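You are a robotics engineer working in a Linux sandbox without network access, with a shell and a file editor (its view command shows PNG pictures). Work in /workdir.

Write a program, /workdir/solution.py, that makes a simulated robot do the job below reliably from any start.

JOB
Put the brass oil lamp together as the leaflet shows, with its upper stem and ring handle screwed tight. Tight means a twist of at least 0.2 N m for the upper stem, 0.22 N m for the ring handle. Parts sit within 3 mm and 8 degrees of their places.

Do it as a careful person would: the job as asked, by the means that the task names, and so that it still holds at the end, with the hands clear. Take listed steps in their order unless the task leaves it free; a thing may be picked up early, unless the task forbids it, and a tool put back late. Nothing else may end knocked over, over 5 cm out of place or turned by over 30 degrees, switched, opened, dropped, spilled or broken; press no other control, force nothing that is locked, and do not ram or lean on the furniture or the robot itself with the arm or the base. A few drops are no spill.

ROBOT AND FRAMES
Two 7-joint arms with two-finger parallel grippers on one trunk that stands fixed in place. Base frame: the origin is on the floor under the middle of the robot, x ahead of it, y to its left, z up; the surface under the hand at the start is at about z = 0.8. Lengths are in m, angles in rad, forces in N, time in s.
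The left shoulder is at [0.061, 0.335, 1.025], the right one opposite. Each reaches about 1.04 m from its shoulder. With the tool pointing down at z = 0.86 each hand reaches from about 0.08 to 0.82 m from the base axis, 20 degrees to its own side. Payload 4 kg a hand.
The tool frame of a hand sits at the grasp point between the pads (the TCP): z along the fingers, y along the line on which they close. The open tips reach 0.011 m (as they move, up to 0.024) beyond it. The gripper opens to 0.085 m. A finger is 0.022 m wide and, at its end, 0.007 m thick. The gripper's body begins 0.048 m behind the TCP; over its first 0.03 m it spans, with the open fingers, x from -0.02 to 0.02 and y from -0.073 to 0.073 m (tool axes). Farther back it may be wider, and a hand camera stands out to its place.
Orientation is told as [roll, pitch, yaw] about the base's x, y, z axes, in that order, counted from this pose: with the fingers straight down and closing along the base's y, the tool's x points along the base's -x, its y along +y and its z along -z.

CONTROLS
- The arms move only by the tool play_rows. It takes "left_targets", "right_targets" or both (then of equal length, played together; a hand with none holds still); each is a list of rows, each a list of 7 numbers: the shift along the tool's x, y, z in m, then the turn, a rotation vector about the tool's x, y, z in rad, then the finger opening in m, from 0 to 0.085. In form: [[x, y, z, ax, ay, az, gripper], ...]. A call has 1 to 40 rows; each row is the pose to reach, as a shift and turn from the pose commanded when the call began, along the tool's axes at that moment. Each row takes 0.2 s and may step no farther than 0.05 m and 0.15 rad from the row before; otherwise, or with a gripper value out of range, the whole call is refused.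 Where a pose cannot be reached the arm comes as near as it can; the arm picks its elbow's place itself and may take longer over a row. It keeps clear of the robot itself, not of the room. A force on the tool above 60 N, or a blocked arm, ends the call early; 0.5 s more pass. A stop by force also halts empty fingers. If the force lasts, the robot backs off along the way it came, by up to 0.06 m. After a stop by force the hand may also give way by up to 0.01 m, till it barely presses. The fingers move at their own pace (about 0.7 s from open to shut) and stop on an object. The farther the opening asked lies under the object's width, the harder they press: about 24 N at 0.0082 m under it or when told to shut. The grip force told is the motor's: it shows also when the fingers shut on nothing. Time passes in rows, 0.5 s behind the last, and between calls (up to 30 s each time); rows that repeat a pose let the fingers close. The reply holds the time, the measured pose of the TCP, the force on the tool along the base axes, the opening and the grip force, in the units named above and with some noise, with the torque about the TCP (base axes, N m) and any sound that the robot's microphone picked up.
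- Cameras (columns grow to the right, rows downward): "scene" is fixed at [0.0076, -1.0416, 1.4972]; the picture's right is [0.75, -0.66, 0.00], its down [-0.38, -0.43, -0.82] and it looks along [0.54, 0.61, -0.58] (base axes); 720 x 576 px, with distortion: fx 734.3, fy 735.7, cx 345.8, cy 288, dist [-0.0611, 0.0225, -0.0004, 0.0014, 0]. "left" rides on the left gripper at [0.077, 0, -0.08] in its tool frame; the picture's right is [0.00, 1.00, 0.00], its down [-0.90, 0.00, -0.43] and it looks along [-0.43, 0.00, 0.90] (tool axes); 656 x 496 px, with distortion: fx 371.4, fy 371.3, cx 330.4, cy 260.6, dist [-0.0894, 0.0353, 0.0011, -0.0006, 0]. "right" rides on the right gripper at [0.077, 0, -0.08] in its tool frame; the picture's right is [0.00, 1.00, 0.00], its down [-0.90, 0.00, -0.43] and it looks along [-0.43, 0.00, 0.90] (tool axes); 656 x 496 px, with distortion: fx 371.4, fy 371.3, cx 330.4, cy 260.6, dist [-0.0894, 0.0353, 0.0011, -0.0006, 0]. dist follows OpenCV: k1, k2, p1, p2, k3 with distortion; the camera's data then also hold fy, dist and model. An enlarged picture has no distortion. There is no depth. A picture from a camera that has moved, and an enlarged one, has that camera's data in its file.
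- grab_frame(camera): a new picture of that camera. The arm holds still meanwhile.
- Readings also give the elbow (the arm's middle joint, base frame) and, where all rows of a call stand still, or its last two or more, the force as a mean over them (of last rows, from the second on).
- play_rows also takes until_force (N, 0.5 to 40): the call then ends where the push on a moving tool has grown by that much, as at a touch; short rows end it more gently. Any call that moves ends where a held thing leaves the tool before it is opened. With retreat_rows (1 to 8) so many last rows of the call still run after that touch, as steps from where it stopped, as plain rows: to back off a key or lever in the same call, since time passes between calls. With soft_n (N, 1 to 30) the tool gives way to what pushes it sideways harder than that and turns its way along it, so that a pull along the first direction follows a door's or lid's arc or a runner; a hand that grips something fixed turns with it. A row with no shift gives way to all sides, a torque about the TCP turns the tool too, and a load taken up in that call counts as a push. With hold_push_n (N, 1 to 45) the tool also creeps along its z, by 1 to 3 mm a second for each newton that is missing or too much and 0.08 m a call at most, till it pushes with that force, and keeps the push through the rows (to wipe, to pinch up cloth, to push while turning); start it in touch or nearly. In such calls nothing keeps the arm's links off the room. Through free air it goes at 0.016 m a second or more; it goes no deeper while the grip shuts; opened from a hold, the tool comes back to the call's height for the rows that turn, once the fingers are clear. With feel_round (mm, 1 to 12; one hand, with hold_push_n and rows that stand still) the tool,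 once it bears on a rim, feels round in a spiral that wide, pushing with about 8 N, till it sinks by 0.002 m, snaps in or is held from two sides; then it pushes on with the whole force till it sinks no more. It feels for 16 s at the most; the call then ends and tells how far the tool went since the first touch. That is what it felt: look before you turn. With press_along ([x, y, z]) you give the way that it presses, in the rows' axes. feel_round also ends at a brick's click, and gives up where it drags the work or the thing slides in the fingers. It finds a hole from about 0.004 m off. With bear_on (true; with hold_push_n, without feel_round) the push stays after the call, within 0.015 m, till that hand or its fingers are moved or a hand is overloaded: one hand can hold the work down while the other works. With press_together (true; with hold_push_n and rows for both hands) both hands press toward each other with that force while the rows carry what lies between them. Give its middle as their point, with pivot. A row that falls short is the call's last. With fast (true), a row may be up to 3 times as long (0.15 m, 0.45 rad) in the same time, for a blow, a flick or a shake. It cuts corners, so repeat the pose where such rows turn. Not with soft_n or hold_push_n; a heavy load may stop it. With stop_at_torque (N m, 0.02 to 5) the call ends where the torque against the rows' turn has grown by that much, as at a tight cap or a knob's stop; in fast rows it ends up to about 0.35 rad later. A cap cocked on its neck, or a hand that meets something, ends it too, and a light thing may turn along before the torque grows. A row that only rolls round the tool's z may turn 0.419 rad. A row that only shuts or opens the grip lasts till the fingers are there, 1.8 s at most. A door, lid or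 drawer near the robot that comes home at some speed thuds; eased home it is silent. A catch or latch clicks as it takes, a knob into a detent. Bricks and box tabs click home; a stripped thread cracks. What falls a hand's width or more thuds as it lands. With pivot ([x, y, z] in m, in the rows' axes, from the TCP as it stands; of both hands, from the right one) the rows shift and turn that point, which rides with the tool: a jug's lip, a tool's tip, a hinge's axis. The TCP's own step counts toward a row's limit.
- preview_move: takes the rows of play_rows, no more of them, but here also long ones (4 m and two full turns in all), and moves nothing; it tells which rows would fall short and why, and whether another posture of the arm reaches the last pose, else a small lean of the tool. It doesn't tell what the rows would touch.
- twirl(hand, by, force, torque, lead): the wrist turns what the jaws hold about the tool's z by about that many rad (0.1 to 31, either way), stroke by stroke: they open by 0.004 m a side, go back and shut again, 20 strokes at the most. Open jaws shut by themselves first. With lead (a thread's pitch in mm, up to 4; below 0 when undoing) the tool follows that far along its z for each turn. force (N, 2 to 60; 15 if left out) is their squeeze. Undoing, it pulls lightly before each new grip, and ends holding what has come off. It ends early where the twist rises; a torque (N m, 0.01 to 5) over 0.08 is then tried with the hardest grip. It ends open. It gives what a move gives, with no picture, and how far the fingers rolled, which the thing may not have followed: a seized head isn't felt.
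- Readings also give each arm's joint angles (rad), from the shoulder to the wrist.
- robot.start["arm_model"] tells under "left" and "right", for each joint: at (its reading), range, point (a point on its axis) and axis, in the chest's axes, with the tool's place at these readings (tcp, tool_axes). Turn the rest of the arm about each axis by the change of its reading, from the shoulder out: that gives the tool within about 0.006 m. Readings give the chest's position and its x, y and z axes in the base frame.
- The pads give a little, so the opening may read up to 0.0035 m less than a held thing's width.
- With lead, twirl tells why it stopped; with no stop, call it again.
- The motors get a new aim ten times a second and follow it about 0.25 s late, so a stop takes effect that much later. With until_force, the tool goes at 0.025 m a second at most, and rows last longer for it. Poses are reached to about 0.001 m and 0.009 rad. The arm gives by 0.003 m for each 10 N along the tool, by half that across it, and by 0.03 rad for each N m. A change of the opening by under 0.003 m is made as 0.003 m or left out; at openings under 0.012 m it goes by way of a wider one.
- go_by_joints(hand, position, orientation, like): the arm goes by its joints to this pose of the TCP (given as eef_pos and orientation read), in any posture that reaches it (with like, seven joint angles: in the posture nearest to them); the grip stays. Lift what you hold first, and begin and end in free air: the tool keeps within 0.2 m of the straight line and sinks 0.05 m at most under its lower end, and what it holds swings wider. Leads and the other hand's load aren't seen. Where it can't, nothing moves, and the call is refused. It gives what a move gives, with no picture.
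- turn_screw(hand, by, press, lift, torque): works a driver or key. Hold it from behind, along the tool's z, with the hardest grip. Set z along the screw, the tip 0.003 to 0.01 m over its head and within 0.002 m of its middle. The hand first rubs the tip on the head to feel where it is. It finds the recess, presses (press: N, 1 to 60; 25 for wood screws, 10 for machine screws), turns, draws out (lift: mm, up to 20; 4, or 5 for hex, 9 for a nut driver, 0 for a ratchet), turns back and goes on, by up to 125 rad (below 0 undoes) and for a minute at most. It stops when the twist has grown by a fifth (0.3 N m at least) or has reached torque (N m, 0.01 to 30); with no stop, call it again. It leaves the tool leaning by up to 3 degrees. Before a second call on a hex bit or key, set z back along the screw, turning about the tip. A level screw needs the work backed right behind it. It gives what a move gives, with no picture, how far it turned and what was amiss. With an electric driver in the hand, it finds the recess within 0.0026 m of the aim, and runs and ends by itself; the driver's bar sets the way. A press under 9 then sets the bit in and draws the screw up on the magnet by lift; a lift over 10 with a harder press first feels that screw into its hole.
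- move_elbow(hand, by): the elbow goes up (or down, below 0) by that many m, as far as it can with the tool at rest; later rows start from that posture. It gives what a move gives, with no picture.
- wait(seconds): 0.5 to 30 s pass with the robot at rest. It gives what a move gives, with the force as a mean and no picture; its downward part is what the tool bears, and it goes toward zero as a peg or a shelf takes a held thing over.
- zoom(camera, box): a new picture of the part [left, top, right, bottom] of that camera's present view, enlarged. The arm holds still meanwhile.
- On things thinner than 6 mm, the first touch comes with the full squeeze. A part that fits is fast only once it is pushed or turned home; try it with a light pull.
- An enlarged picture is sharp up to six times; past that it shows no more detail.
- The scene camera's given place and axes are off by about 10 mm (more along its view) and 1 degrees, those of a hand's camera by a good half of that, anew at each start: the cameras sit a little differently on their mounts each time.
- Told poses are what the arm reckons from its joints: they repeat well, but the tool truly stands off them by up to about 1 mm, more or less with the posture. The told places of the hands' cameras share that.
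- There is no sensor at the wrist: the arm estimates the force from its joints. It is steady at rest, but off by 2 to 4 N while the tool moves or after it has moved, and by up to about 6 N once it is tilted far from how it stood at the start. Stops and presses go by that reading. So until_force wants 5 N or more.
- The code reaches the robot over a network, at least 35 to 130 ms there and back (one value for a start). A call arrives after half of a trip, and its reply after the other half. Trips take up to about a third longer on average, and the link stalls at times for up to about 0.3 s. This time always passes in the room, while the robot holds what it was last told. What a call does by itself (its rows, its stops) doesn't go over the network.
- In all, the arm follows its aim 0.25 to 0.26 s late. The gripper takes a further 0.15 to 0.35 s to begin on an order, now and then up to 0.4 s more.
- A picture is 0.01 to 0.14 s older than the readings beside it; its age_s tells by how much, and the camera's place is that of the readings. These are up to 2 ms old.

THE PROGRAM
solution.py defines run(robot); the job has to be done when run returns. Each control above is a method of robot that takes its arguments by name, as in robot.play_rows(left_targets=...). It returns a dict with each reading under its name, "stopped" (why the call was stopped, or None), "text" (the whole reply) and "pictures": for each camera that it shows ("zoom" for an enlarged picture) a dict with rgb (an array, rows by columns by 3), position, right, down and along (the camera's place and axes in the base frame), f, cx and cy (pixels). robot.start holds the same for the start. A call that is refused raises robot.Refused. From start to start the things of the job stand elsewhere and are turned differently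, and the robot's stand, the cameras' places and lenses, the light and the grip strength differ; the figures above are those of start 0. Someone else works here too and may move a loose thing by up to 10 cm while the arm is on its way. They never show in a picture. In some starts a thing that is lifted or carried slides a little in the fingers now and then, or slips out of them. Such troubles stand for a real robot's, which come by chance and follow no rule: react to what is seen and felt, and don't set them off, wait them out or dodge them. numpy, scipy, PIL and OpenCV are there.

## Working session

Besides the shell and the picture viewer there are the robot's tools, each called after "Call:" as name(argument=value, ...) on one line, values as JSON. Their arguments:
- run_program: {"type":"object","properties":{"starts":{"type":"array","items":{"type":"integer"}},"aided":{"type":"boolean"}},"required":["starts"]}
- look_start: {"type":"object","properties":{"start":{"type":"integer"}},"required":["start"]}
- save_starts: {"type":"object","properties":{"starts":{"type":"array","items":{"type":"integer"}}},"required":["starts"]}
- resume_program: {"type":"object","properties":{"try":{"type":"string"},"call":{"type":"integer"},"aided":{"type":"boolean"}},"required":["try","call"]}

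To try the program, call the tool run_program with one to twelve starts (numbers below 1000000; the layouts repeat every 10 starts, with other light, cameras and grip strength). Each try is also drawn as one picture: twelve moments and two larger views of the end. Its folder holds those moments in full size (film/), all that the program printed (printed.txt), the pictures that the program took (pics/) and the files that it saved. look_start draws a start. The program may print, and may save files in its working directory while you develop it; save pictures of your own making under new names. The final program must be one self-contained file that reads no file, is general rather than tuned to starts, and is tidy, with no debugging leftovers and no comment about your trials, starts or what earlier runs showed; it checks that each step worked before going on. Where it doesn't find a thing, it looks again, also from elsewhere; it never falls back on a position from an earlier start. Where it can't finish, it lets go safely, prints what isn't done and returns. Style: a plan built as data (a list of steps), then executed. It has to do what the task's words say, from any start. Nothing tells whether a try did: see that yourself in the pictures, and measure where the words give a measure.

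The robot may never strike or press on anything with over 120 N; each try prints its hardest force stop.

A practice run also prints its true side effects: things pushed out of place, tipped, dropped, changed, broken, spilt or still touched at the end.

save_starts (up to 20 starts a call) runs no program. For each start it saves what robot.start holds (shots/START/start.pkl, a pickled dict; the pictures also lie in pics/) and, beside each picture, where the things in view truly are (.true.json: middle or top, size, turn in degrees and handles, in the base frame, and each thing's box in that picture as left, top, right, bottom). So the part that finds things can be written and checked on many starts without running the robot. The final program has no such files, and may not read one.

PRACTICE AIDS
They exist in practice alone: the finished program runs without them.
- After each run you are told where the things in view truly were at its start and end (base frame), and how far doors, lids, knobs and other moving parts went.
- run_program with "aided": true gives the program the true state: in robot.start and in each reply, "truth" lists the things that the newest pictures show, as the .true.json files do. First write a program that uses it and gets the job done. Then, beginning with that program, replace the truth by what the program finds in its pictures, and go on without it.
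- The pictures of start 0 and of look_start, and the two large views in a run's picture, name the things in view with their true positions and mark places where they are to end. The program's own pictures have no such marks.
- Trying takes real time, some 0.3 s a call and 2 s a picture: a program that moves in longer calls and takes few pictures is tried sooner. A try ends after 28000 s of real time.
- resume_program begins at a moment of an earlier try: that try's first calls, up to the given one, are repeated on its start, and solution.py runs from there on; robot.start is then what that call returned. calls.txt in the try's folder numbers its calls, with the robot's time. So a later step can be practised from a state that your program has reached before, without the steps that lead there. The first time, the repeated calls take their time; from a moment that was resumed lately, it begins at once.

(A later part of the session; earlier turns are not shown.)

```bash
cd /workdir && cat src/a_math.py src/b_shapes.py src/c_parts.py
```

```text
"""Puts the brass oil lamp together as its leaflet shows."""
import functools
import itertools
from dataclasses import dataclass, field

import cv2
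import numpy as np
from scipy import ndimage, stats
from scipy.spatial import ConvexHull, cKDTree
from scipy.spatial.transform import Rotation, Slerp

cv2.setNumThreads(1)

MM = 0.001
DEG = np.pi / 180
EX, EY, UP = np.eye(3)
HANDS = ("left", "right")
SIDE = {"left": 1, "right": -1}


# ---------------------------------------------------------------- poses

def unit(v):
    v = np.asarray(v, float)
    return v / np.maximum(np.linalg.norm(v, axis=-1, keepdims=True), 1e-12)


def ramp(x, zero, one):
    return np.clip((x - zero) / (one - zero), 0, 1)


def rot(vector):
    return Rotation.from_rotvec(vector).as_matrix()


def rotvec(R):
    return Rotation.from_matrix(R).as_rotvec()


def pose(R=np.eye(3), p=(0.0, 0.0, 0.0)):
    """A 4 x 4 pose, or a stack of them."""
    R, p = np.asarray(R), np.asarray(p)
    T = np.zeros(np.broadcast_shapes(R.shape[:-2], p.shape[:-1]) + (4, 4))
    T[..., :3, :3], T[..., :3, 3], T[..., 3, 3] = R, p, 1
    return T


def inv(T):
    R = np.swapaxes(T[..., :3, :3], -1, -2)
    return pose(R, -(R @ T[..., :3, 3:])[..., 0])


def apply(T, points):
    return np.asarray(points) @ T[:3, :3].T + T[:3, 3]


def shifted(T, by):
    return pose(T[..., :3, :3], T[..., :3, 3] + by)


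def spin(angle):
    """A turn about z."""
    return pose(rot(np.multiply.outer(angle, UP)))


def swing(a, b):
    """The shortest rotation that takes direction a to direction b."""
    axis = np.cross(a, b)
    if np.linalg.norm(axis) < 1e-9:
        axis = np.cross(a, (0.6, 0.8, 0.0))
    return rot(unit(axis) * angle_between(a, b))


def angle_between(a, b):
    return np.arccos(np.clip((unit(a) * unit(b)).sum(-1), -1, 1))


def wrap(angle, period=2 * np.pi):
    return (angle + period / 2) % period - period / 2


def heading(T):
    """How far a roughly upright pose is turned about the vertical."""
    return np.arctan2(T[1, 0] - T[0, 1], T[0, 0] + T[1, 1])


def thin_out(points, cell):
    """One point for each cell of a grid."""
    key = np.floor(points / cell).astype(np.int64) @ np.array([1 << 40, 1 << 20, 1])
    return points[np.unique(key, return_index=True)[1]]


# ---------------------------------------------------------------- shapes

def lathe(profile, sides=32, T=np.eye(4), flutes=(0, 0.0)):
    """Rings of vertices for a closed (radius, height) profile given in mm, counterclockwise."""
    r, z = np.array(profile, float).T[:, :, None] * MM
    a = np.arange(sides) * 2 * np.pi / sides
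    r = r * (1 - flutes[1] * np.abs(np.sin(flutes[0] * a / 2)))
    return apply(T, np.stack([r * np.cos(a), r * np.sin(a), z + 0 * a], -1))


def prism(outline, low, high, T=np.eye(4), hole=None):
    """Rings of vertices for a counterclockwise outline in mm, drawn up from low to high."""
    outline = np.array(outline, float)
    hole = np.tile(outline.mean(0), (len(outline), 1)) if hole is None else np.array(hole, float)
    rings = [np.c_[ring, np.full(len(ring), z)]
             for ring, z in ((hole, low), (outline, low), (outline, high), (hole, high))]
    return apply(T, np.array(rings) * MM)


def oblong(half_x, half_y, x=0.0, y=0.0):
    return [(x + a * half_x, y + b * half_y) for a, b in ((1, -1), (1, 1), (-1, 1), (-1, -1))]


def tube(a, b, radius):
    """A round bar between two points given in mm."""
    length = np.linalg.norm(np.subtract(b, a))
    T = pose(swing(UP, np.subtract(b, a)), np.array(a) * MM)
    return lathe([(0, 0), (radius, 0), (radius, length), (0, length)], 12, T)


class Shape:
    """A solid made of lofts: its faces, points along its edges and points over its surface."""

    def __init__(self, *lofts):
        faces, normals, edges = [], [], []
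        for V in lofts:
            ahead, above = np.roll(V, -1, 1), np.roll(V, -1, 0)
            quads = np.stack([V, ahead, np.roll(ahead, -1, 0), above], 2)
            N = np.cross(quads[:, :, 2] - V, above - ahead)
            real = np.linalg.norm(N, axis=-1) > 1e-10
            N = unit(N)
            faces.append(quads[real])
            normals.append(N[real])
            for end, axis in ((ahead, 0), (above, 1)):
                keep = real & np.roll(real, 1, axis) & (np.linalg.norm(end - V, axis=-1) > 1e-6)
                edges.append(np.stack([V, end, N, np.roll(N, 1, axis)], 2)[keep])
        self.faces, self.normals = np.concatenate(faces), np.concatenate(normals)
        self.vertices = thin_out(self.faces.reshape(-1, 3), 0.2 * MM)
        self.low, self.high = self.vertices.min(0), self.vertices.max(0)
        self.middle = (self.low + self.high) / 2
        self.radius = np.linalg.norm(self.vertices - self.middle, axis=1).max()
        self._sample_edges(np.concatenate(edges))
        self._clouds = {}

    def _sample_edges(self, edges):
        a, b = edges[:, 0], edges[:, 1]
        length = np.linalg.norm(b - a, axis=1)
        count = np.ceil(length / np.clip(self.radius / 20, 1 * MM, 2.5 * MM)).astype(int)
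        k = np.repeat(np.arange(len(a)), count)
        along = (np.arange(len(k)) - np.repeat(np.cumsum(count) - count, count) + 0.5) / count[k]
        self.edge_at = a[k] + (b - a)[k] * along[:, None]
        self.edge_along, self.edge_length = unit(b - a)[k], (length / count)[k]
        self.edge_normals = edges[k, 2:]
        self.edge_sharp = angle_between(edges[k, 2], edges[k, 3]) > 50 * DEG

    def cloud(self, cell):
        """Points over the surface, about one cell apart."""
        if cell not in self._clouds:
            sides = np.linalg.norm(self.faces - np.roll(self.faces, -1, 1), axis=2)
            counts = np.ceil(np.maximum(sides[:, :2], sides[:, 2:]) / cell * 1.3).astype(int) + 1
            points = []
            for n, m in np.unique(counts, axis=0):
                u, v = (g.ravel() for g in np.meshgrid(np.linspace(0, 1, n), np.linspace(0, 1, m)))
                mix = np.stack([(1 - u) * (1 - v), u * (1 - v), u * v, (1 - u) * v], 1)
                points.append((mix @ self.faces[(counts == (n, m)).all(1)]).reshape(-1, 3))
            self._clouds[cell] = thin_out(np.concatenate(points), cell)
        return self._clouds[cell]



# ---------------------------------------------------------------- the lamp's parts, in mm, each standing upright

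@dataclass(eq=False)
class Kind:
    """A sort of part.

    grips: (width, heading of the closing line in degrees, lowest and highest place that the pads touch).
    turns: how many turns about its axis look alike, 0 for a round part.
    """
    name: str
    shape: Shape
    grips: list
    turns: int = 0
    flips: bool = False
    count: int = 1

    @property
    def height(self):
        return self.shape.high[2]


def font_lofts():
    lofts = [lathe([(4.3, 0), (14, 0), (23.6, 5.7), (27.7, 16), (26.6, 24), (25.3, 40), (21.8, 40), (21.8, 6),
                    (7.1, 6), (7.1, 34.3), (4.3, 34.3)])]
    for quarter in spin(np.arange(4) * np.pi / 2):
        lofts += [apply(quarter, loft) for loft in (
            tube((24, 0, 13.9), (42.5, 0, 13.2), 4.7), tube((42.5, 0, 13.2), (55.5, 0, 21), 4.7),
            lathe([(0, 20.9), (5.9, 20.9), (9.1, 25.3), (9.1, 40), (5.3, 40), (5.3, 29), (0, 29)], 20,
                  pose(p=CUP_RADIUS * EX)))]
    return lofts


def bar_lofts():
    lofts = [lathe([(4.3, 0), (10.4, 0), (10.4, 16), (4.3, 16)])]
    for x in (SLOT_RADIUS / MM, -SLOT_RADIUS / MM):
        lofts += [prism(oblong(21.9, 2.9, np.sign(x) * 30.9), 4.7, 11.3),
                  prism(oblong(5.4, 12.5, x), 0, 16, hole=oblong(2.6, 8.6, x))]
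    return lofts


def ring_lofts():
    around = np.arange(16) * np.pi / 8
    return [lathe([(4, 0), (11, 0), (11, 11.5), (6, 17.9), (0, 17.9), (0, 10), (4, 10)], 24),
            lathe(np.c_[16 + 3.2 * np.cos(around), 3.2 * np.sin(around)], 32, pose(rot(EX * np.pi / 2), UP * 34.7 * MM))]


def shade_lofts():
    half = [(8.1, 13.8), (23.6, 28), (26.8, 49.1), (20.4, 65.6)]
    on_edge = pose(np.array([[0.0, 0, 1], [1, 0, 0], [0, 1, 0]]))
    return [prism(half + [(0, 73.3)] + [(-y, z) for y, z in half[::-1]], -1, 1, on_edge),
            prism(oblong(7.7, 6.9, 0, 6.9), -2, 2, on_edge)]


CUP_RADIUS, SLOT_RADIUS = 58 * MM, 58 * MM
FOOT_SEAT, STEM_SEAT, WICK_SEAT, SHADE_SEAT = 28 * MM, 40.3 * MM, 30 * MM, 2.2 * MM

FOOT = Kind("lamp foot", Shape(lathe(
    [(0, 0), (65, 0), (65, 3.7), (64.1, 6.3), (51.9, 12.9), (23, 20), (15.8, 23.4), (16.1, 26.1), (16.1, 27.6),
     (3.9, 27.6), (3.9, 171), (3.1, 172), (0, 172)], 48)), [(7.8, 0, 125, 145)])
BALUSTER = Kind("baluster", Shape(lathe(
    [(4.5, 0), (14, 0), (14, 3.8), (9.2, 7), (14.9, 14.9), (14.9, 17.7), (9.8, 31.9), (13.1, 33.9), (13.1, 38),
     (4.5, 38)])), [(29.8, 0, 13, 19)])
PAN = Kind("drip pan", Shape(lathe(
    [(4.4, 0), (30, 0), (54.2, 6.5), (54.2, 8), (52.7, 8), (30, 2.5), (12.1, 2.5), (12.1, 16), (4.4, 16)], 48)),
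    [(24.2, 0, 7, 16)])
BEAD = Kind("brass bead", Shape(lathe([(4.6, 0), (8.7, 0), (13.5, 5.3), (13.5, 12.7), (8.7, 18), (4.6, 18)])),
            [(27, 0, 6, 12)], flips=True)
FONT = Kind("oil font", Shape(*font_lofts()), [(55.4, 45, 15, 24)], turns=4)
WICK = Kind("wick holder", Shape(lathe(
    [(0, 0), (4.5, 0), (4.5, 10), (7.9, 10), (7.9, 25.8), (3.5, 29), (3.2, 36), (0, 36)], 24)),
    [(15.8, 0, 13, 25)], count=4)
LID = Kind("font lid", Shape(lathe([(4.5, 0), (26, 0), (26, 2.8), (20.2, 7.7), (10, 10), (10, 20), (4.5, 20)])),
           [(20, 0, 12, 20)])
STEM = Kind("upper stem", Shape(lathe(
    [(4, 0), (13.1, 0), (13.1, 16.4), (7.1, 20.3), (10.4, 28), (6.8, 34.3), (11.9, 37.4), (11.9, 40.3), (3.8, 40.3),
     (3.8, 74.5), (3.3, 76), (0, 76), (0, 12), (4, 12)], 24)), [(26.2, 0, 7, 16), (7.6, 0, 48, 62)])
BAR = Kind("shade bar", Shape(*bar_lofts()), [(20.8, 90, 4, 15)], turns=2)
COLLAR = Kind("fluted collar", Shape(
    lathe([(5, 3.6), (13, 3.6), (14.5, 4.2), (14.5, 10.5), (13, 12), (5, 12)], 32, flutes=(8, 0.107)),
    lathe([(5, 0), (10, 0), (10, 3.6), (5, 3.6)])), [(29, 0, 4.5, 10.5)], turns=8)
RING = Kind("ring handle", Shape(*ring_lofts()), [(22, 90, 3, 11), (22, 0, 2, 10), (38.4, 0, 32, 38)], turns=2)
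SHADE = Kind("lamp shade", Shape(*shade_lofts()), [(2, 0, 50, 62)], turns=2, count=2)
KINDS = (FOOT, FONT, PAN, BAR, SHADE, LID, STEM, RING, BALUSTER, BEAD, COLLAR, WICK)


@dataclass(eq=False)
class Thing:
    kind: Kind
    T: np.ndarray
    mounted: bool = False

    @property
    def body(self):
        return self.kind.shape, self.T

    @property
    def middle(self):
        return apply(self.T, self.kind.shape.middle)


# ---------------------------------------------------------------- the gripper, in its tool frame

CAMERA = pose(rot(rotvec(np.array([[0, -0.9026, -0.4305], [1, 0, 0], [0, -0.4305, 0.9026]]))), (0.077, 0.0, -0.081))
WIDE_OPEN = 0.085


def fingertip(gap):
    """How far beyond the TCP the fingers reach."""
    return np.sqrt(0.05706 ** 2 - (0.0375 - (WIDE_OPEN - gap) / 2) ** 2) - 0.032


def gripper_boxes(gap):
    """Lower and upper corners of boxes that hold the half of the hand at positive y."""
    tip, y = fingertip(gap) / MM, gap / 2 / MM
    boxes = [((-11, y, tip - 38), (11, y + 7.5, tip)),
             ((-8, y, tip - 38), (8, y + 13.5, tip - 12)),
             ((-14, y + 1, tip - 58), (14, y + 32, tip - 36)),
             ((-20, min(y + 1, 7 + y / 3), -48), (20, y + 22, tip - 42)),
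             ((-21, -75, -82), (21, 75, -47)),
             ((-54, -30, -122), (0, 30, -78)),
             ((0, -25, -120), (97, 25, -77)),
             ((0, -50, -165), (93, 50, -130)),
             ((-46, -46, -330), (46, 46, -82))]
    return np.moveaxis(np.array(boxes, np.float32), 1, 0) * MM


@functools.cache
def finger_shape(gap_mm):
    low, high = gripper_boxes(gap_mm * MM)[:, :3] / MM
    return Shape(*[prism(oblong((b[0] - a[0]) / 2 + 1.5, (b[1] - a[1]) / 2 + 0.7, 0, side * (a[1] + b[1]) / 2), a[2], b[2] + 1.5)
                   for a, b in zip(low, high) for side in (1, -1)])


def fingers_in(view):
    """The fingers that stand in a hand camera's own picture."""
    return [(finger_shape(round(view.gap / MM)), view.tool)]


def hand_room(tools, gap, points, most=30 * MM):
    """For each tool pose, how far the hand stays from the nearest of these points; below zero if it is inside."""
    low, high = gripper_boxes(gap)
    room = np.full(len(tools), most)
    points = points.astype(np.float32)
    for first in range(0, len(tools), 40):
        T = tools[first:first + 40].astype(np.float32)
        local = (points - T[:, None, :3, 3]) @ T[:, :3, :3]
        local[..., 1] = np.abs(local[..., 1])
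        k, n = np.nonzero(((local > low.min(0) - most) & (local < high.max(0) + most)).all(-1))
        out = np.maximum(low - local[k, n, None], local[k, n, None] - high)
        distance = np.sqrt((np.maximum(out, 0) ** 2).sum(-1)) + np.minimum(out.max(-1), 0)
        np.minimum.at(room, first + k, distance.min(-1, initial=most))
    return room


@functools.lru_cache(64)
def hand_corners(gap):
    """Corners and edge middles of the hand's boxes."""
    low, high = gripper_boxes(gap)
    mix = np.array(list(itertools.product((0, 1), (0, 1), (0, 0.5, 1))))
    half = (low[:, None] + (high - low)[:, None] * mix).reshape(-1, 3)
    return np.concatenate([half, half * (1, -1, 1)])
```

```bash
cd /workdir && cat src/d_view.py src/e_fit.py src/f_chain.py src/g_arm.py
```

```text
# ---------------------------------------------------------------- pictures

class View:
    """One picture without distortion, with the place of its camera."""

    def __init__(self, picture, hand, gap, told_tool):
        self.hand, self.gap, self.told_tool = hand, gap, told_tool
        self.K = np.array([[picture["f"], 0, picture["cx"]],
                           [0, picture.get("fy", picture["f"]), picture["cy"]], [0, 0, 1]])
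        self.rgb = np.ascontiguousarray(picture["rgb"])
        if "dist" in picture:
            self.rgb = cv2.undistort(self.rgb, self.K, np.array(picture["dist"]))
        axes = np.stack([picture["right"], picture["down"], picture["along"]], 1)
        self.T = self.told = pose(rot(rotvec(axes)), picture["position"])
        self.tool = told_tool
        self.size = np.array(self.rgb.shape[1::-1])

    @property
    def eye(self):
        return self.T[:3, 3]

    def project(self, points):
        x = (points - self.eye) @ (self.T[:3, :3] @ self.K.T)
        return x[..., :2] / np.maximum(x[..., 2:], 1e-3), x[..., 2]

    def rays(self, uv):
        """Directions in the camera's axes, of depth one."""
        return np.concatenate([uv, np.ones(uv.shape[:-1] + (1,))], -1) @ np.linalg.inv(self.K).T

    def inside(self, uv, border=2):
        return ((uv >= border) & (uv < self.size - border)).all(-1)

    def onto_plane(self, image, origin, cell, shape):
        """An image of this view as it falls on a level grid; rows run along x, columns along y."""
        grid = np.array([[0, cell, origin[0]], [cell, 0, origin[1]], [0, 0, origin[2]], [0, 0, 1]])
        return cv2.warpPerspective(image, self.K @ inv(self.T)[:3] @ grid, shape[::-1],
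                                   flags=cv2.INTER_LINEAR | cv2.WARP_INVERSE_MAP)

    def layers(self):
        """Lightness, two hues and how much like brass each pixel looks."""
        r, g, b = np.moveaxis(np.log(cv2.GaussianBlur(self.rgb.astype(np.float32), (0, 0), 0.8) + 12), 2, 0)
        warm, yellow = r - g, g - b
        glint, dark = ramp(r, 5.5, 5.57), ramp(g, 4.6, 3.9)
        printed = ramp(g, 4.6, 4.85) * ramp(warm - 0.1 * yellow, 0.13, 0.07) * (1 - glint)
        brass = ramp(yellow + 0.14 * dark, 0.3, 0.46) * ramp(warm + 0.06 * dark, -0.06, 0.0)
        brass *= ramp(warm - 0.5 * yellow, 0.26, 0.14) * (1 - printed)
        return np.dstack([g, warm, yellow, brass]).astype(np.float32)

    def brass(self):
        """Two bytes a pixel: how much like brass or a glint on brass it looks, and whether it shows the scene."""
        light, brass = self.layers[..., 0], self.layers[..., 3]
        wide = np.ones((int(self.K[0, 0] / 34) | 1,) * 2)
        glints = np.maximum(cv2.morphologyEx(brass, cv2.MORPH_CLOSE, wide) * ramp(light, 4.9, 5.1), 0.6 * (light > 5.56))
        self.forget()
        return (np.dstack([np.maximum(brass, glints), np.ones_like(brass)]) * unhidden(self)[..., None] * 255).astype(np.uint8)

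    def forget(self):
        self.__dict__.pop("layers", None)

# ---------------------------------------------------------------- fitting shapes to pictures

def first_hit(view, uv, bodies):
    """The depth at which the rays through these pixels first meet a (shape, pose) of the list."""
    depth = np.full(len(uv), np.inf)
    if not len(uv):
        return depth
    rays, low, high = view.rays(uv), uv.min(0), uv.max(0)
    for shape, T in bodies:
        C = inv(view.T) @ T
        x = apply(C, shape.middle)
        if x[2] > 2 * shape.radius:
            centre, reach = (view.K @ x)[:2] / x[2], 1.6 * view.K[0, 0] * shape.radius / (x[2] - shape.radius)
            if (centre + reach < low).any() or (centre - reach > high).any():
                continue
        normals = shape.normals @ C[:3, :3].T
        offset = (normals * apply(C, shape.faces[:, 0])).sum(1)
        faces = apply(C, shape.faces[offset < 0].reshape(-1, 3)).reshape(-1, 4, 3)
        normals, offset = normals[offset < 0], offset[offset < 0]
        walls = np.cross(faces, np.roll(faces, -1, 1)).astype(np.float32)
        flat = rays.astype(np.float32)
        within = flat @ walls[:, 0].T <= 0
        for k in (1, 2, 3):
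            within &= flat @ walls[:, k].T <= 0
        ray, face = np.nonzero(within)
        np.minimum.at(depth, ray, offset[face] / np.minimum((rays[ray] * normals[face]).sum(1), -1e-9))
    return depth


def visible_edges(view, shape, T, others, most=260):
    """Points on the outline and sharp edges of a shape that a view shows.

    Gives their places, outward directions in the picture, the lengths they stand for and
    whether each lies on the outline against the background.
    """
    sight = unit(shape.edge_at - apply(inv(T), view.eye))
    facing = (shape.edge_normals * sight[:, None]).sum(2)
    contour = facing[:, 0] * facing[:, 1] < 0
    k = np.nonzero(contour | (shape.edge_sharp & (facing.max(1) < 0)))[0]
    k = k[view.inside(view.project(apply(T, shape.edge_at[k]))[0], 4)]
    share = max(1.0, len(k) / (2 * most))
    k = k[(np.arange(int(len(k) / share)) * share).astype(int)]
    at = apply(T, shape.edge_at[k])
    across = np.cross(shape.edge_along[k], sight[k])
    length = shape.edge_length[k] * np.linalg.norm(across, axis=1) * share
    across = unit(across) * np.where((across * shape.edge_normals[k].sum(1)).sum(1) < 0, -1, 1)[:, None]
    uv, depth = view.project(at)
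    tangent = unit(view.project(at + MM * shape.edge_along[k] @ T[:3, :3].T)[0] - uv)
    normal = tangent[:, ::-1] * (1, -1)
    normal *= np.where((normal * (view.project(at + MM * across @ T[:3, :3].T)[0] - uv)).sum(1) < 0, -1, 1)[:, None]
    pixel = (view.K[0, 0] / depth)[:, None]
    own = first_hit(view, uv + normal * pixel * 0.15 * MM, [(shape, T)])
    keep = own > depth - 0.8 * MM
    outline = contour[k] & np.isinf(own)
    if others and keep.any():
        beside = np.concatenate([(uv + normal * pixel * side * MM)[keep] for side in (-0.7, 0.7)])
        keep[keep] = first_hit(view, beside, others).reshape(2, -1).min(0) > depth[keep] - 1 * MM
    return at[keep], normal[keep], length[keep], outline[keep]


def find_edges(view, at, normal, outline, reach):
    """How far along its normal (m) the picture shows each edge point, and how clearly."""
    uv, depth = view.project(at)
    pixel = view.K[0, 0] / depth
    step = np.maximum(reach * pixel / 12, 0.5)
    index = np.arange(-16, 17)
    line = uv[:, None] + normal[:, None] * (step[:, None] * index)[..., None]
    aside = (normal[:, ::-1] * (1, -1) * np.clip(0.3 * MM * pixel, 0.7, 2.5)[:, None])[:, None]
    profile = sum(cv2.remap(view.layers, (line + side * aside).astype(np.float32), None, cv2.INTER_LINEAR,
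                            borderMode=cv2.BORDER_REPLICATE) for side in (-1, 0, 1)) / 3
    wide = (step < 0.8)[:, None, None]
    slope = np.where(wide, profile[:, 6:-2] - profile[:, 2:-6], profile[:, 5:-3] - profile[:, 3:-5])
    contrast = np.sqrt((slope[..., :3] ** 2) @ np.float32([1, 3, 3]))
    total = np.cumsum(profile[..., 3], 1) - profile[..., 3] / 2
    drop = (2 * total[:, 4:-4] - total[:, :-8] - total[:, 8:]) / 4
    strength = contrast / (contrast + 0.35) * np.where(outline[:, None], 0.45 + 0.9 * np.maximum(drop, -0.3), 0.6)
    offset = index[4:-4] * (step / pixel)[:, None]
    best = (strength * np.exp(-0.5 * (offset / reach) ** 2))[:, 1:-1].argmax(1) + 1
    rows = np.arange(len(at))
    for _ in range(2):
        best = np.clip(best + contrast[rows[:, None], best[:, None] + (-1, 0, 1)].argmax(1) - 1, 1, 23)
    a, b, c = (contrast[rows, best + d] for d in (-1, 0, 1))
    fine = np.clip((a - c) / np.minimum(2 * (a - 2 * b + c), -1e-6), -0.5, 0.5)
    return offset[rows, best] + fine * step / pixel, strength[rows, best]


def fit(shape, T, views, others=(), reaches=(4, 2.5, 1.5, 0.8), slack=(10 * MM,) * 3 + (0.5,) * 3, frame=None):
    """Moves a shape till its edges lie on those in the views.

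    slack: how far it is likely to be off, along and about the axes of frame.
    Gives the pose and the share of its edges that the pictures bear out.
    """
    F = pose(p=apply(T, shape.middle)) if frame is None else frame
    start, state, support = T, np.zeros(6), 0.0
    prior = 1 / np.array(slack) ** 2
    for reach in reaches:
        rows, gaps, weights, lengths, sizes = [], [], [], [], []
        for view in views:
            at, normal, length, outline = visible_edges(view, shape, T, [*others, *fingers_in(view)])
            if len(at) < 3:
                continue
            gap, strength = find_edges(view, at, normal, outline, reach * MM)
            uv, depth = view.project(at)
            push = np.c_[normal, -(normal * view.rays(uv)[:, :2]).sum(1)] @ view.T[:3, :3].T @ F[:3, :3]
            rows.append(np.c_[push, np.cross(apply(inv(F), at) - state[:3], push)])
            gaps.append(gap)
            weights.append(strength)
            lengths.append(length * np.where(outline, 1.0, 0.6))
            sizes.append(depth / view.K[0, 0])
        if not rows:
            return start, 0.0
        J, gap, strength, length, size = map(np.concatenate, (rows, gaps, weights, lengths, sizes))
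        sharp = np.maximum(0.15 * MM, 0.45 * size)
        move = np.zeros(6)
        for tolerance in (0.6, 0.4, 0.25, 0.2, 0.2):
            scale = np.maximum(sharp, tolerance * reach * MM)
            w = np.maximum(strength, 0) * length / (3 * MM) / (scale ** 2 + (gap - J @ move) ** 2) ** 2 * scale ** 2
            move = np.linalg.solve(J.T @ (J * w[:, None]) + np.diag(prior), J.T @ (w * gap) - prior * state)
        state = np.r_[state[:3] + move[:3], rotvec(rot(move[3:]) @ rot(state[3:]))]
        T = F @ pose(rot(state[3:]), state[:3]) @ inv(F) @ start
        close = np.exp(-0.5 * ((gap - J @ move) / (2 * sharp)) ** 2)
        support = (close * ramp(strength, 0.05, 0.25) * length).sum() / max(length.sum(), 1e-9)
    return T, support



# ---------------------------------------------------------------- an arm's kinematics

def euler_zyz(R):
    """Both sets of z-y-z angles of rotations, along a new next to last axis."""
    a, c = np.arctan2(R[..., 1, 2], R[..., 0, 2]), np.arctan2(R[..., 2, 1], -R[..., 2, 0])
    b = np.arccos(np.clip(R[..., 2, 2], -1, 1))
    return np.stack([np.stack([a, b, c], -1), np.stack([a + np.pi, -b, c + np.pi], -1)], -2)


class Chain:
    """Seven joints: a shoulder and a wrist of three each, with an elbow between."""
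    SWIVELS = np.linspace(-0.6, 1.2, 7)

    def __init__(self, model, chest, side):
        T = np.eye(4)
        axes, points = [], []
        for axis, point, angle in zip(unit(model["axis"]), np.array(model["point"]), model["at"]):
            axes.append(T[:3, :3] @ axis)
            points.append(apply(T, point))
            T = T @ pose(p=point) @ pose(rot(-angle * axis)) @ pose(p=-point)
        self.home = T @ pose(rot(rotvec(np.array(model["tool_axes"]).T)), model["tcp"])
        self.axes, self.points, self.chest, self.side = np.array(axes), np.array(points), chest, side
        self.limit = np.array(model["range"])
        self.upper, self.fore, self.hand = np.diff([*self.points[[1, 3, 5], 2], self.home[2, 3]])
        self.shoulder = np.array([*self.points[0, :2], self.points[1, 2]])

    def forward(self, q):
        """Tool poses, joint axes and points on them for a stack of postures."""
        R, t = np.tile(self.chest[:3, :3], (len(q), 1, 1)), np.tile(self.chest[:3, 3], (len(q), 1))
        turns = rot((q[..., None] * self.axes).reshape(-1, 3)).reshape(-1, 7, 3, 3)
        axes, points = np.empty((2, len(q), 7, 3))
        for j in range(7):
            axes[:, j], points[:, j] = R @ self.axes[j], R @ self.points[j] + t
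            R = R @ turns[:, j]
            t = points[:, j] - R @ self.points[j]
        return pose(R, t) @ self.home, axes, points

    def strain(self, q):
        """How awkward postures are; endless beyond the joints' ranges."""
        spare = np.minimum(q - self.limit[:, 0], self.limit[:, 1] - q)
        cost = (ramp(spare, 0.7, 0.1) ** 2).sum(-1) + 0.4 * ramp(np.abs(q[..., 5]), 0.4, 0.1)
        cost += 0.03 * (q[..., [0, 2, 4, 6]] ** 2).sum(-1)
        return np.where((spare > (0.1, 0.1, 0.1, 0.22, 0.1, 0.1, 0.1)).all(-1), cost, np.inf)

    def postures(self, tools):
        """For each tool pose, postures that reach it to a few mm, and how awkward each is."""
        T = inv(self.chest) @ tools
        wrist = T[:, :3, 3] - self.hand * T[:, :3, 2] - self.shoulder
        along = unit(wrist)[:, None]
        bend = np.arccos(np.clip(((wrist ** 2).sum(1) - self.upper ** 2 - self.fore ** 2) / (2 * self.upper * self.fore), -1, 1))
        lift = np.arctan2(self.fore * np.sin(bend), self.upper + self.fore * np.cos(bend))[:, None, None]
        above = unit(UP - along * along[..., 2:])
        out = np.cos(self.SWIVELS)[:, None] * above + np.sin(self.SWIVELS)[:, None] * self.side * np.cross(above, along)
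        z, y = np.cos(lift) * along + np.sin(lift) * out, np.cross(out, along)
        upper = np.stack([np.cross(y, z), y, z], -1)
        fore = upper @ rot(np.outer(bend, EY))[:, None]
        q = np.empty((len(T), len(self.SWIVELS), 2, 2, 7))
        q[..., :3], q[..., 3] = euler_zyz(upper)[:, :, :, None], bend[:, None, None, None]
        q[..., 4:] = euler_zyz(np.swapaxes(fore, -1, -2) @ (T[:, :3, :3] @ self.home[:3, :3].T)[:, None])[:, :, None]
        q = wrap(q * np.sign(self.axes.sum(1)))
        cost = self.strain(q) + 0.35 * (self.SWIVELS[:, None, None] - 0.3) ** 2
        return q.reshape(len(T), -1, 7), cost.reshape(len(T), -1)

    def follow(self, q, tools):
        """The postures that take the tool through these poses with least motion, or None if it falls short."""
        path = []
        for goal in tools:
            for _ in range(14):
                (T,), (axes,), (points,) = self.forward(q[None])
                error = np.r_[goal[:3, 3] - T[:3, 3], 0.3 * rotvec(goal[:3, :3] @ T[:3, :3].T)]
                if np.linalg.norm(error) < 0.3 * MM:
                    break
                J = np.c_[np.cross(axes, T[:3, 3] - points), 0.3 * axes].T
                step = J.T @ np.linalg.solve(J @ J.T + 5e-5 * np.eye(6), error)
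                q = q + step * min(1, 0.3 / np.abs(step).max())
            else:
                return None
            if (q < self.limit[:, 0] + 0.04).any() or (q > self.limit[:, 1] - 0.04).any():
                return None
            path.append(q)

    def spine(self, q):
        """Points along the upper arm and the forearm for a stack of postures."""
        shoulder, elbow, wrist = np.moveaxis(self.forward(q)[2][:, [1, 3, 5], None], 1, 0)
        share = np.linspace(0, 1, 8)[:, None]
        return np.concatenate([shoulder + (elbow - shoulder) * share[3:], elbow + (wrist - elbow) * share[1:]], 1)


# ---------------------------------------------------------------- one arm of the robot

class Trouble(Exception):
    """A move or a check went wrong."""


TOOL_DOWN = np.diag([-1.0, 1.0, -1.0])


def tool_pose(p, yaw, tilt):
    """The tool leaning toward the heading yaw by tilt, with its camera on the upper side."""
    R = spin(np.add(yaw, np.pi))[..., :3, :3] @ TOOL_DOWN @ rot(np.multiply.outer(tilt, EY))
    return pose(R, p)


def between(A, B, step, turn=0.12):
    """Evenly spaced poses on the straight way from A to B, without A."""
    shift, twist = B[:3, 3] - A[:3, 3], rotvec(B[:3, :3] @ A[:3, :3].T)
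    count = int(max(1, np.ceil(np.linalg.norm(shift) / step), np.ceil(np.linalg.norm(twist) / turn)))
    share = np.arange(1, count + 1)[:, None] / count
    return pose(rot(share * twist) @ A[:3, :3], A[:3, 3] + share * shift)


class Arm:
    def __init__(self, robot, hand, readings):
        self.robot, self.hand, self.readings = robot, hand, readings
        chest = pose(np.array(readings["chest axes"]).T, readings["chest position"])
        self.chain = Chain(readings["arm_model"][hand], chest, SIDE[hand])
        self.lens = {key: readings["pictures"][hand][key] for key in ("f", "cx", "cy", "dist")}
        self.mount, self.camera_offset, self.offset = np.eye(4), np.zeros(3), np.zeros(3)
        self.grip = WIDE_OPEN
        self.load = self.hold = self.other = None

    def read(self, name):
        return np.array(self.readings[f"{self.hand}_{name}"])

    @property
    def told(self):
        return pose(Rotation.from_euler("xyz", self.read("orientation")).as_matrix() @ TOOL_DOWN, self.read("eef_pos"))

    @property
    def T(self):
        return shifted(self.told, self.offset)

    @property
    def q(self):
        return self.read("joint angles")

    @property
    def gap(self):
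        return float(self.read("finger_gap"))

    def call(self, control, **arguments):
        try:
            reply = getattr(self.robot, control)(**arguments)
        except self.robot.Refused as refusal:
            raise Trouble(f"{control} was refused: {refusal}") from None
        self.readings.update({key: value for key, value in reply.items() if key != "pictures"})
        if self.load:
            self.load.T = self.T @ self.hold
        return reply

    def rows(self, tools, **options):
        """Takes the tool through these poses; tells why it stopped, if it did."""
        for first in range(0, len(tools), 40):
            D = inv(tools[first - 1] if first else self.T) @ tools[first:first + 40]
            rows = np.c_[D[:, :3, 3], rotvec(D[:, :3, :3]), np.full(len(D), self.grip)]
            stopped = self.call("play_rows", **{f"{self.hand}_targets": rows.tolist()}, **options)["stopped"]
            if stopped:
                return stopped
        return None

    def line(self, goal, step=0.02, **options):
        return self.rows(between(self.T, goal, step), **options)

    def still(self, count=1, **options):
        return self.rows(np.array([self.T] * count), **options)

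    def settle(self, goal, within=0.5 * MM, tries=3):
        """Corrects what the arm is off by."""
        for _ in range(tries):
            if np.linalg.norm(goal[:3, 3] - self.T[:3, 3]) < within:
                break
            self.line(goal)

    def fingers(self, opening):
        self.grip = float(np.clip(opening, 0, WIDE_OPEN))
        self.still()

    def swing_to(self, q):
        """Goes by the joints to this posture."""
        T = self.chain.forward(q[None])[0][0]
        angles = Rotation.from_matrix(T[:3, :3] @ TOOL_DOWN).as_euler("xyz")
        return self.call("go_by_joints", hand=self.hand, position=T[:3, 3].tolist(), orientation=angles.tolist(),
                         like=q.tolist())["stopped"]

    def correct(self, view):
        view.T = shifted(view.told @ self.mount, self.camera_offset + self.offset)
        view.tool = shifted(view.told_tool, self.offset)
        return view

    def frame(self):
        picture = self.call("grab_frame", camera=self.hand)["pictures"][self.hand]
        return self.correct(View(picture, self.hand, self.gap, self.told))

    def zoom(self, centre, radius):
        """An enlarged picture of the ball about centre."""
        lens, size = self.lens, np.array([656, 496])
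        x = apply(inv(self.T @ CAMERA @ self.mount), centre)
        uv = x[:2] / max(x[2], 0.03)
        spread = min(uv @ uv, 1.5)
        uv = uv * (1 + lens["dist"][0] * spread + lens["dist"][1] * spread ** 2) * lens["f"] + (lens["cx"], lens["cy"])
        half = np.clip(lens["f"] * radius / max(x[2], 0.03), 41, 248) * size / size[1]
        uv = np.clip(uv, half, size - half)
        box = np.r_[uv - half, uv + half].round().astype(int).tolist()
        picture = self.call("zoom", camera=self.hand, box=box)["pictures"]["zoom"]
        return self.correct(View(picture, self.hand, self.gap, self.told))
```

```bash
cd /workdir && cat src/h_bench.py src/i_survey.py
```

```text
# ---------------------------------------------------------------- what stands on the table, and ways round it

MAT_THICKNESS = 14 * MM


class Bench:
    """The table with its mats, the lamp's parts and everything else that is in the way."""

    def __init__(self):
        self.table, self.edge = 0.8, (0.0, 0.0)
        self.mats, self.blocks, self.things = [], [], []
        self.clutter = np.empty((0, 3))

    def ground(self, points, border=3 * MM):
        """The height of the table or mat under these points."""
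        height = np.where(points[..., 0] > np.polyval(self.edge, points[..., 1]) - 0.02, self.table, self.table - 0.15)
        for shape, T in self.mats:
            over = (np.abs(apply(inv(T), points)[..., :2]) < shape.high[:2] + border).all(-1)
            height[over] = self.table + MAT_THICKNESS
        return height

    def bodies(self, without=()):
        return self.mats + self.blocks + [thing.body for thing in self.things if thing not in without]

    def cloud(self, without=(), cell=3 * MM):
        bodies = self.bodies(without)[len(self.mats):]
        y = np.arange(-0.6, 0.6, 0.01)
        edges = [np.c_[np.polyval(self.edge, y) - 0.01, y, self.table + 0 * y]]
        edges += [apply(T, shape.edge_at[shape.edge_at[:, 2] > 0.013][::2]) for shape, T in self.mats]
        return np.concatenate([self.clutter, *edges] + [apply(T, shape.cloud(cell)) for shape, T in bodies])

    def above_ground(self, tools, points):
        """For each tool pose, how high the lowest of these points of the tool stands."""
        at = points @ np.swapaxes(tools[:, :3, :3], 1, 2) + tools[:, None, :3, 3]
        return (at[..., 2] - self.ground(at)).min(1)


class Space:
    """The free space round one arm, as the bench stands now."""
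    MARGIN = 22 * MM

    def __init__(self, bench, arm):
        self.bench, self.arm = bench, arm
        self.points = np.concatenate([bench.cloud([arm.load], 6 * MM), self.of_arm(arm.other)])
        self.tree = cKDTree(self.points)
        self.load = apply(arm.hold, arm.load.kind.shape.cloud(8 * MM)) if arm.load else np.empty((0, 3))
        self.gap = max(arm.gap, arm.grip)

    @staticmethod
    def of_arm(arm):
        """Points round an arm and its hand, with room to spare."""
        shell = unit([d for d in itertools.product((-1, 0, 1), repeat=3) if any(d)])
        links = arm.chain.spine(arm.q[None])[0][:, None] + 0.08 * shell
        hand = apply(arm.T, hand_corners(arm.gap))[::3, None] + 0.025 * shell[::3]
        return thin_out(np.concatenate([links.reshape(-1, 3), hand.reshape(-1, 3)]), 0.015)

    def distance(self, points, most):
        return np.minimum(self.tree.query(points, distance_upper_bound=most)[0], most).min(-1, initial=most)

    def room(self, q):
        """For each posture, how far arm, hand and load stay from everything."""
        tools, spine = self.arm.chain.forward(q)[0], self.arm.chain.spine(q)
        load = self.load @ np.swapaxes(tools[:, :3, :3], 1, 2) + tools[:, None, :3, 3]
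        return np.min([hand_room(tools, self.gap, self.points), self.distance(load, 0.03),
                       self.bench.above_ground(tools, np.r_[hand_corners(self.gap), self.load]),
                       self.distance(spine, 0.1) - 0.06, spine[..., 2].min(1) - self.bench.table - 0.06], 0)

    def raised(self, q, rises):
        """Postures with the tool lifted from where it is at q, and drawn in as far as the reach asks."""
        chain = self.arm.chain
        T = chain.forward(q[None])[0][0]
        inward = unit((apply(chain.chest, chain.shoulder) - T[:3, 3]) * (1, 1, 0))
        for rise in rises:
            for back in (0.0, 0.04, 0.09, 0.16):
                path = chain.follow(q, between(T, shifted(T, rise * UP + back * inward), 0.06))
                if path is not None and np.isfinite(chain.strain(path[-1])):
                    yield path[-1]
                    break

    def route(self, start, goal):
        """Postures from start to goal between which the joints may go evenly, or None."""
        chain = self.arm.chain
        ends = chain.forward(np.array([start, goal]))[0][:, :3, 3]
        at_ends = np.minimum(self.room(np.array([start, goal])) - 3 * MM, self.MARGIN)

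        @functools.cache
        def clear(i, j):
            q = np.linspace(nodes[i], nodes[j], 3 + int(np.abs(nodes[j] - nodes[i]) @ (30, 30, 25, 25, 14, 14, 5)))
            away = np.linalg.norm(chain.forward(q)[0][:, None, :3, 3] - ends, axis=-1)
            return (self.room(q) >= np.minimum((at_ends + 0.12 * away).min(1), self.MARGIN)).all()

        nodes = [start, goal]
        if clear(0, 1):
            return nodes
        choices = []
        for q, height in ((start, ends[0, 2]), ((start + goal) / 2, None), (goal, ends[1, 2])):
            height = chain.forward(q[None])[0][0, 2, 3] if height is None else height
            rises = [z - height for z in self.bench.table + np.array([0.12, 0.2, 0.3, 0.4]) if z > height + 0.02]
            found = list(self.raised(q, rises))
            choices.append([None, *range(len(nodes), len(nodes) + len(found))])
            nodes += found
        routes = [[0, *(k for k in via if k), 1] for via in itertools.product(*choices)]
        routes.sort(key=lambda route: sum(effort(nodes[i], nodes[j]) + 0.3 for i, j in zip(route, route[1:])))
        for route in routes:
            if all(clear(i, j) for i, j in zip(route, route[1:])):
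                return [nodes[k] for k in route]
        return None


def effort(a, b):
    """A measure of the way between postures."""
    return np.linalg.norm((b - a) * (1, 1, 1, 1, 0.7, 0.7, 0.5), axis=-1)


def go_evenly(arm, goal):
    """Takes the arm to a posture with all joints moving evenly: by rows if it is near, else by the joints."""
    start = arm.q
    pieces = int(np.ceil(np.abs(goal - start) @ (1, 1, 1, 1, 0.6, 0.6, 0.2) / 2.5))
    for q in np.linspace(start, goal, pieces + 1)[1:]:
        tools = arm.chain.forward(np.linspace(arm.q, q, 3 + int(10 * np.abs(q - arm.q).sum())))[0]
        tools = shifted(tools, arm.T[:3, 3] - tools[0, :3, 3])
        by_rows = arm.chain.follow(arm.q, tools[1::3]) if np.abs(q - arm.q).max() < 0.9 else None
        if by_rows is None or np.abs(by_rows[-1] - q).max() > 0.2:
            try:
                if not arm.swing_to(q):
                    continue
                raise Trouble("the arm was stopped on its way")
            except Trouble:
                if arm.readings["stopped"]:
                    raise
        if arm.rows(spaced(tools)):
            raise Trouble("the arm was stopped on its way")


def spaced(tools, step=0.03, turn=0.11):
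    """Poses along a path, as far apart as a row may go."""
    D = inv(tools[:-1]) @ tools[1:]
    length = np.maximum(np.linalg.norm(D[:, :3, 3], axis=1) / step, np.linalg.norm(rotvec(D[:, :3, :3]), axis=1) / turn)
    total = np.r_[0, np.cumsum(length + 1e-6)]
    at = np.linspace(0, total[-1], int(total[-1]) + 2)[1:]
    return pose(Slerp(total, Rotation.from_matrix(tools[:, :3, :3]))(at).as_matrix(),
                np.stack([np.interp(at, total, tools[:, k, 3]) for k in range(3)], 1))


# ---------------------------------------------------------------- what the first pictures tell of cameras and table

FIELD_ORIGIN, FIELD_SIZE = np.array([0.36, -0.64]), np.array([0.70, 1.28])


def field_points(cell):
    """The middles of the cells of a level grid over the table; rows run along x."""
    return FIELD_ORIGIN + cell * np.moveaxis(np.indices((FIELD_SIZE / cell).round().astype(int)), 0, -1)


def onto_field(view, image, height, cell):
    return view.onto_plane(image, (*FIELD_ORIGIN, height), cell, tuple((FIELD_SIZE / cell).round().astype(int)))


def silhouette(view, shape, T, mask=None, shrink=1):
    """Paints what a shape covers in a view."""
    mask = np.zeros(view.size[::-1] // shrink, np.uint8) if mask is None else mask
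    front = (shape.normals * (apply(inv(T), view.eye) - shape.faces[:, 0])).sum(1) > 0
    uv, depth = view.project(apply(T, shape.faces[front]))
    for quad in (uv[depth.min(1) > 0.01] * 8 / shrink).round().astype(np.int32):
        cv2.fillConvexPoly(mask, quad, 1, shift=3)
    return mask


def unhidden(view):
    """Marks the pixels that show the scene, not the hand or the picture's rim."""
    mask = silhouette(view, *fingers_in(view)[0])
    mask[:3] = mask[-3:] = mask[:, :3] = mask[:, -3:] = 1
    return 1 - cv2.dilate(mask, np.ones((13, 13), np.uint8))


def peak(scores):
    """Where a match is best, from the middle of the search and to a fraction of a cell; None if it is poor."""
    at = np.array(np.unravel_index(scores.argmax(), scores.shape))
    if scores.max() < 0.85 or at.min() == 0 or at.max() == len(scores) - 1:
        return None
    S = scores[at[0] - 1:at[0] + 2, at[1] - 1:at[1] + 2]
    mixed = (S[0, 0] + S[2, 2] - S[0, 2] - S[2, 0]) / 4
    curve = np.array([[S[0, 1] + S[2, 1] - 2 * S[1, 1], mixed], [mixed, S[1, 0] + S[1, 2] - 2 * S[1, 1]]])
    if np.linalg.eigvalsh(curve)[1] > -0.004:
        return None
    return at - len(scores) // 2 - np.linalg.solve(curve, [S[2, 1] - S[0, 1], S[1, 2] - S[1, 0]]) / 2


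def match_marks(views, table, reach, half=14):
    """Finds marks on the table in several views: rows of the mark's number, the view's number and its ray."""
    plans = [onto_field(view, view.rgb[..., 1] // 2 + view.rgb[..., 2] // 2, table, MM) for view in views]
    valid = [np.packbits(cv2.erode(onto_field(view, unhidden(view), table, MM), np.ones((33, 33))), 1) for view in views]
    free = np.pad(np.ones(np.array(plans[0].shape) - 80, np.uint8), 40)
    rows = []
    for plan, shown in zip(plans, valid):
        corners = cv2.goodFeaturesToTrack(cv2.GaussianBlur(plan, (0, 0), 1.5), 150, 0.002, 28,
                                          mask=np.unpackbits(shown, 1) & free, blockSize=15)
        for c, r in [] if corners is None else corners.reshape(-1, 2).astype(int).tolist():
            def patch(image, size):
                return np.log(image[r - size:r + size + 1, c - size:c + size + 1] + np.float32(10))
            mark, seen = patch(plan, half), []
            for k, view in enumerate(views):
                if mark.std() < 0.35 and valid[k][r, c // 8] & 128 >> c % 8:
                    at = peak(cv2.matchTemplate(patch(plans[k], half + reach), mark, cv2.TM_CCOEFF_NORMED))
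                    if at is not None:
                        spot = np.r_[FIELD_ORIGIN + (at + (r, c)) * MM, table]
                        seen.append((len(rows), k, *view.rays(view.project(spot)[0])))
            if len(seen) >= 3:
                rows += seen
                cv2.circle(free, (c, r), 20, 0, -1)
    return np.array(rows).reshape(-1, 5)


def calibrate(arms, views, table):
    """Finds how each hand's camera sits from marks on the table seen from many sides; gives the table's height."""
    for arm in arms.values():
        arm.camera_offset = np.mean([(view.told_tool @ CAMERA - view.told)[:3, 3] for view in views if view.hand == arm.hand], 0)
    spread = np.array([*([0.012] * 3 + [8 * MM] * 3 + [0.5 * MM] * 3) * 2, 0.5 * MM])
    x = np.zeros(len(spread))

    def cameras(x):
        for arm, own in zip(arms.values(), x[:18].reshape(2, 9)):
            arm.mount, arm.offset = pose(rot(own[:3]), own[3:6]), own[6:]
        return np.array([arms[view.hand].correct(view).T for view in views])

    for reach, scale in ((18, 2 * MM), (5, 0.5 * MM), (4, 0.3 * MM)):
        cameras(x)
        rows = match_marks(views, table + x[18], reach)
        if len(rows) < 100:
            raise Trouble("the table shows too few marks to set the cameras by")
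        mark, seen_by = np.unique(rows[:, 0], return_inverse=True)[1], rows[:, 1].astype(int)
        weight = np.ones(len(rows))

        def mean(values):
            return (np.bincount(mark, weight * values) / np.bincount(mark, weight))[mark]

        def misses(x):
            T = cameras(x)[seen_by]
            ray = (T[:, :3, :3] @ rows[:, 2:, None])[..., 0]
            at = T[:, :2, 3] + ray[:, :2] * ((table + x[18] - T[:, 2, 3]) / ray[:, 2])[:, None]
            return (at - np.stack([mean(at[:, 0]), mean(at[:, 1])], 1)) / scale

        for slack in np.maximum(3 - 0.5 * np.arange(10), 1):
            square = (misses(x) ** 2).sum(1)
            weight = 1 / (1 + (square + mean(square)) / slack ** 2 / 2) ** 2
            miss, w = misses(x).ravel(), np.repeat(weight, 2) * 0.1
            J = np.stack([(misses(x + step).ravel() - miss) / 1e-5 for step in 1e-5 * np.eye(len(x))], 1)
            x = x - np.linalg.solve(J.T @ (J * w[:, None]) + np.diag(spread ** -2), J.T @ (w * miss) + x / spread ** 2)
    cameras(x)
    return table + x[18]


def find_mats(views, table, cell=2 * MM):
    """The blue mats as (shape, pose)."""
    blue = shown = 0
    for view in views:
        r, g, b = np.moveaxis(np.log(cv2.blur(view.rgb, (3, 3)) + np.float32(12)), 2, 0)
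        free = unhidden(view)
        blue = blue + onto_field(view, ramp(b - r, 0.12, 0.28).astype(np.float32) * free, table + MAT_THICKNESS, cell)
        shown = shown + onto_field(view, free.astype(np.float32), table + MAT_THICKNESS, cell)
    mask = cv2.morphologyEx((blue > 0.65 * shown + 0.5).astype(np.uint8), cv2.MORPH_OPEN, np.ones((3, 3)))
    labels = ndimage.label(cv2.dilate(mask, np.ones((13, 13))))[0] * mask
    mats = []
    for k in np.nonzero(np.bincount(labels.ravel())[1:] * cell ** 2 > 0.01)[0] + 1:
        middle, size, angle = cv2.minAreaRect((field_points(cell)[labels == k] / MM).astype(np.float32))
        shape = Shape(prism(oblong(size[0] / 2 - 0.5, size[1] / 2 - 0.5), 0, MAT_THICKNESS / MM))
        mats.append((shape, shifted(spin(angle * DEG), (middle[0] * MM, middle[1] * MM, table))))
    return mats


def stereo_points(a, b):
    """The points of the room that two views, side by side, both show."""
    if (inv(a.T) @ b.T)[0, 3] < 0:
        a, b = b, a
    x = unit(b.eye - a.eye)
    y = unit(np.cross(a.T[:3, 2], x))
    R = np.stack([x, y, np.cross(x, y)], 1)

    def level(view, image):
        return cv2.warpPerspective(image, a.K @ R.T @ view.T[:3, :3] @ np.linalg.inv(view.K), tuple(view.size))

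    def detail(view):
        grey = np.log(cv2.GaussianBlur(view.rgb.sum(2, dtype=np.float32), (0, 0), 0.8) + 30)
        return level(view, np.clip(128 + 250 * (grey - cv2.GaussianBlur(grey, (0, 0), 6)), 0, 255).astype(np.uint8))

    matcher = cv2.StereoSGBM_create(4, 112, 7, 400, 3000, 1, 31, 12, 150, 1)
    left, right = (np.pad(detail(view), ((0, 0), (116, 0)), constant_values=128) for view in (a, b))
    shift = matcher.compute(left, right)[:, 116:].astype(np.float32) / 16
    grid = np.moveaxis(np.indices(shift.shape, np.float32)[::-1], 0, -1)
    textured = cv2.blur(np.abs(cv2.Sobel(left[:, 116:], cv2.CV_32F, 1, 0)), (9, 9)) > 22
    in_both = level(a, unhidden(a)) & cv2.remap(level(b, unhidden(b)), grid[..., 0] - shift, grid[..., 1], cv2.INTER_NEAREST)
    known = (shift > 4) & textured & (in_both > 0) & (grid % 2 == 0).all(-1)
    depth = a.K[0, 0] * np.linalg.norm(b.eye - a.eye) / shift[known]
    return (a.eye + (a.rays(grid[known]) * depth[:, None]) @ R.T).astype(np.float32)


def find_edge(clouds, table):
    """The table's front edge, as the slope and offset of x over y."""
    points = np.concatenate([cloud[np.abs(cloud[:, 2] - table) < 5 * MM] for cloud in clouds])
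    bands = np.arange(-0.3, 0.31, 0.1)
    fronts = [np.percentile(np.r_[points[np.abs(points[:, 1] - y) < 0.05, 0], 0.6], 2) for y in bands]
    return tuple(stats.theilslopes(fronts, bands)[:2])


def find_relief(views, clouds, table, cell=0.01):
    """The height of whatever stands on the table, over a grid."""
    shape = (*(FIELD_SIZE / cell).round().astype(int), 40)
    corner = np.r_[FIELD_ORIGIN, table]
    hits, passed = np.zeros((2, *shape), np.int8)
    for points in clouds:
        hits += np.histogramdd(points, shape, np.c_[corner, corner + cell * np.array(shape)])[0] >= 5
    hits = np.where(hits > 0, ndimage.maximum_filter(hits, 3), 0)
    voxels = corner + cell * (np.argwhere(hits) + 0.5)
    for view, points in zip(views, clouds):
        uv, depth = view.project(points)
        nearest = np.full(view.size // 4 + 1, np.inf)
        np.minimum.at(nearest, tuple((uv[view.inside(uv)] // 4).astype(int).T), depth[view.inside(uv)])
        uv, depth = view.project(voxels)
        behind = ndimage.minimum_filter(nearest, 4)[tuple(np.clip(uv // 4, 0, view.size // 4).astype(int).T)]
        passed[hits > 0] += view.inside(uv) & np.isfinite(behind) & (behind > depth + 0.025)
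    solid = hits > 2 * passed
    labels = ndimage.label(ndimage.binary_dilation(solid, np.ones((3, 3, 3))))[0]
    solid &= (np.bincount(labels[solid], minlength=labels.max() + 1) >= 12)[labels]
    return ndimage.grey_closing(np.where(solid.any(2), (39.5 - solid[..., ::-1].argmax(2)) * cell, 0), 3)


def clutter_points(bench, relief, cell=0.01):
    """Points over the things in the relief that are neither mats nor parts of the lamp."""
    at = np.dstack([field_points(cell) + cell / 2, bench.table + relief])
    tall = at[..., 2] > bench.ground(at, 0.015) + 0.018
    parts = cKDTree(np.concatenate([apply(thing.T, thing.kind.shape.cloud(6 * MM)) for thing in bench.things]))
    tall &= parts.query(at, distance_upper_bound=0.03)[0] > 0.022
    labels = ndimage.label(tall, np.ones((3, 3)))[0]
    tall &= np.bincount(labels.ravel())[labels] >= 5
    height = np.where(tall, relief + cell / 2, 0)
    low = np.maximum(ndimage.minimum_filter(height, 3), cell / 2)
    columns = [np.c_[np.tile(spot[:2], (len(z), 1)), bench.table + z]
               for spot, a, b in zip(at[tall], low[tall], height[tall]) for z in [np.arange(b, a - cell / 2, -cell)]]
    return np.concatenate([np.empty((0, 3)), *columns])
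```

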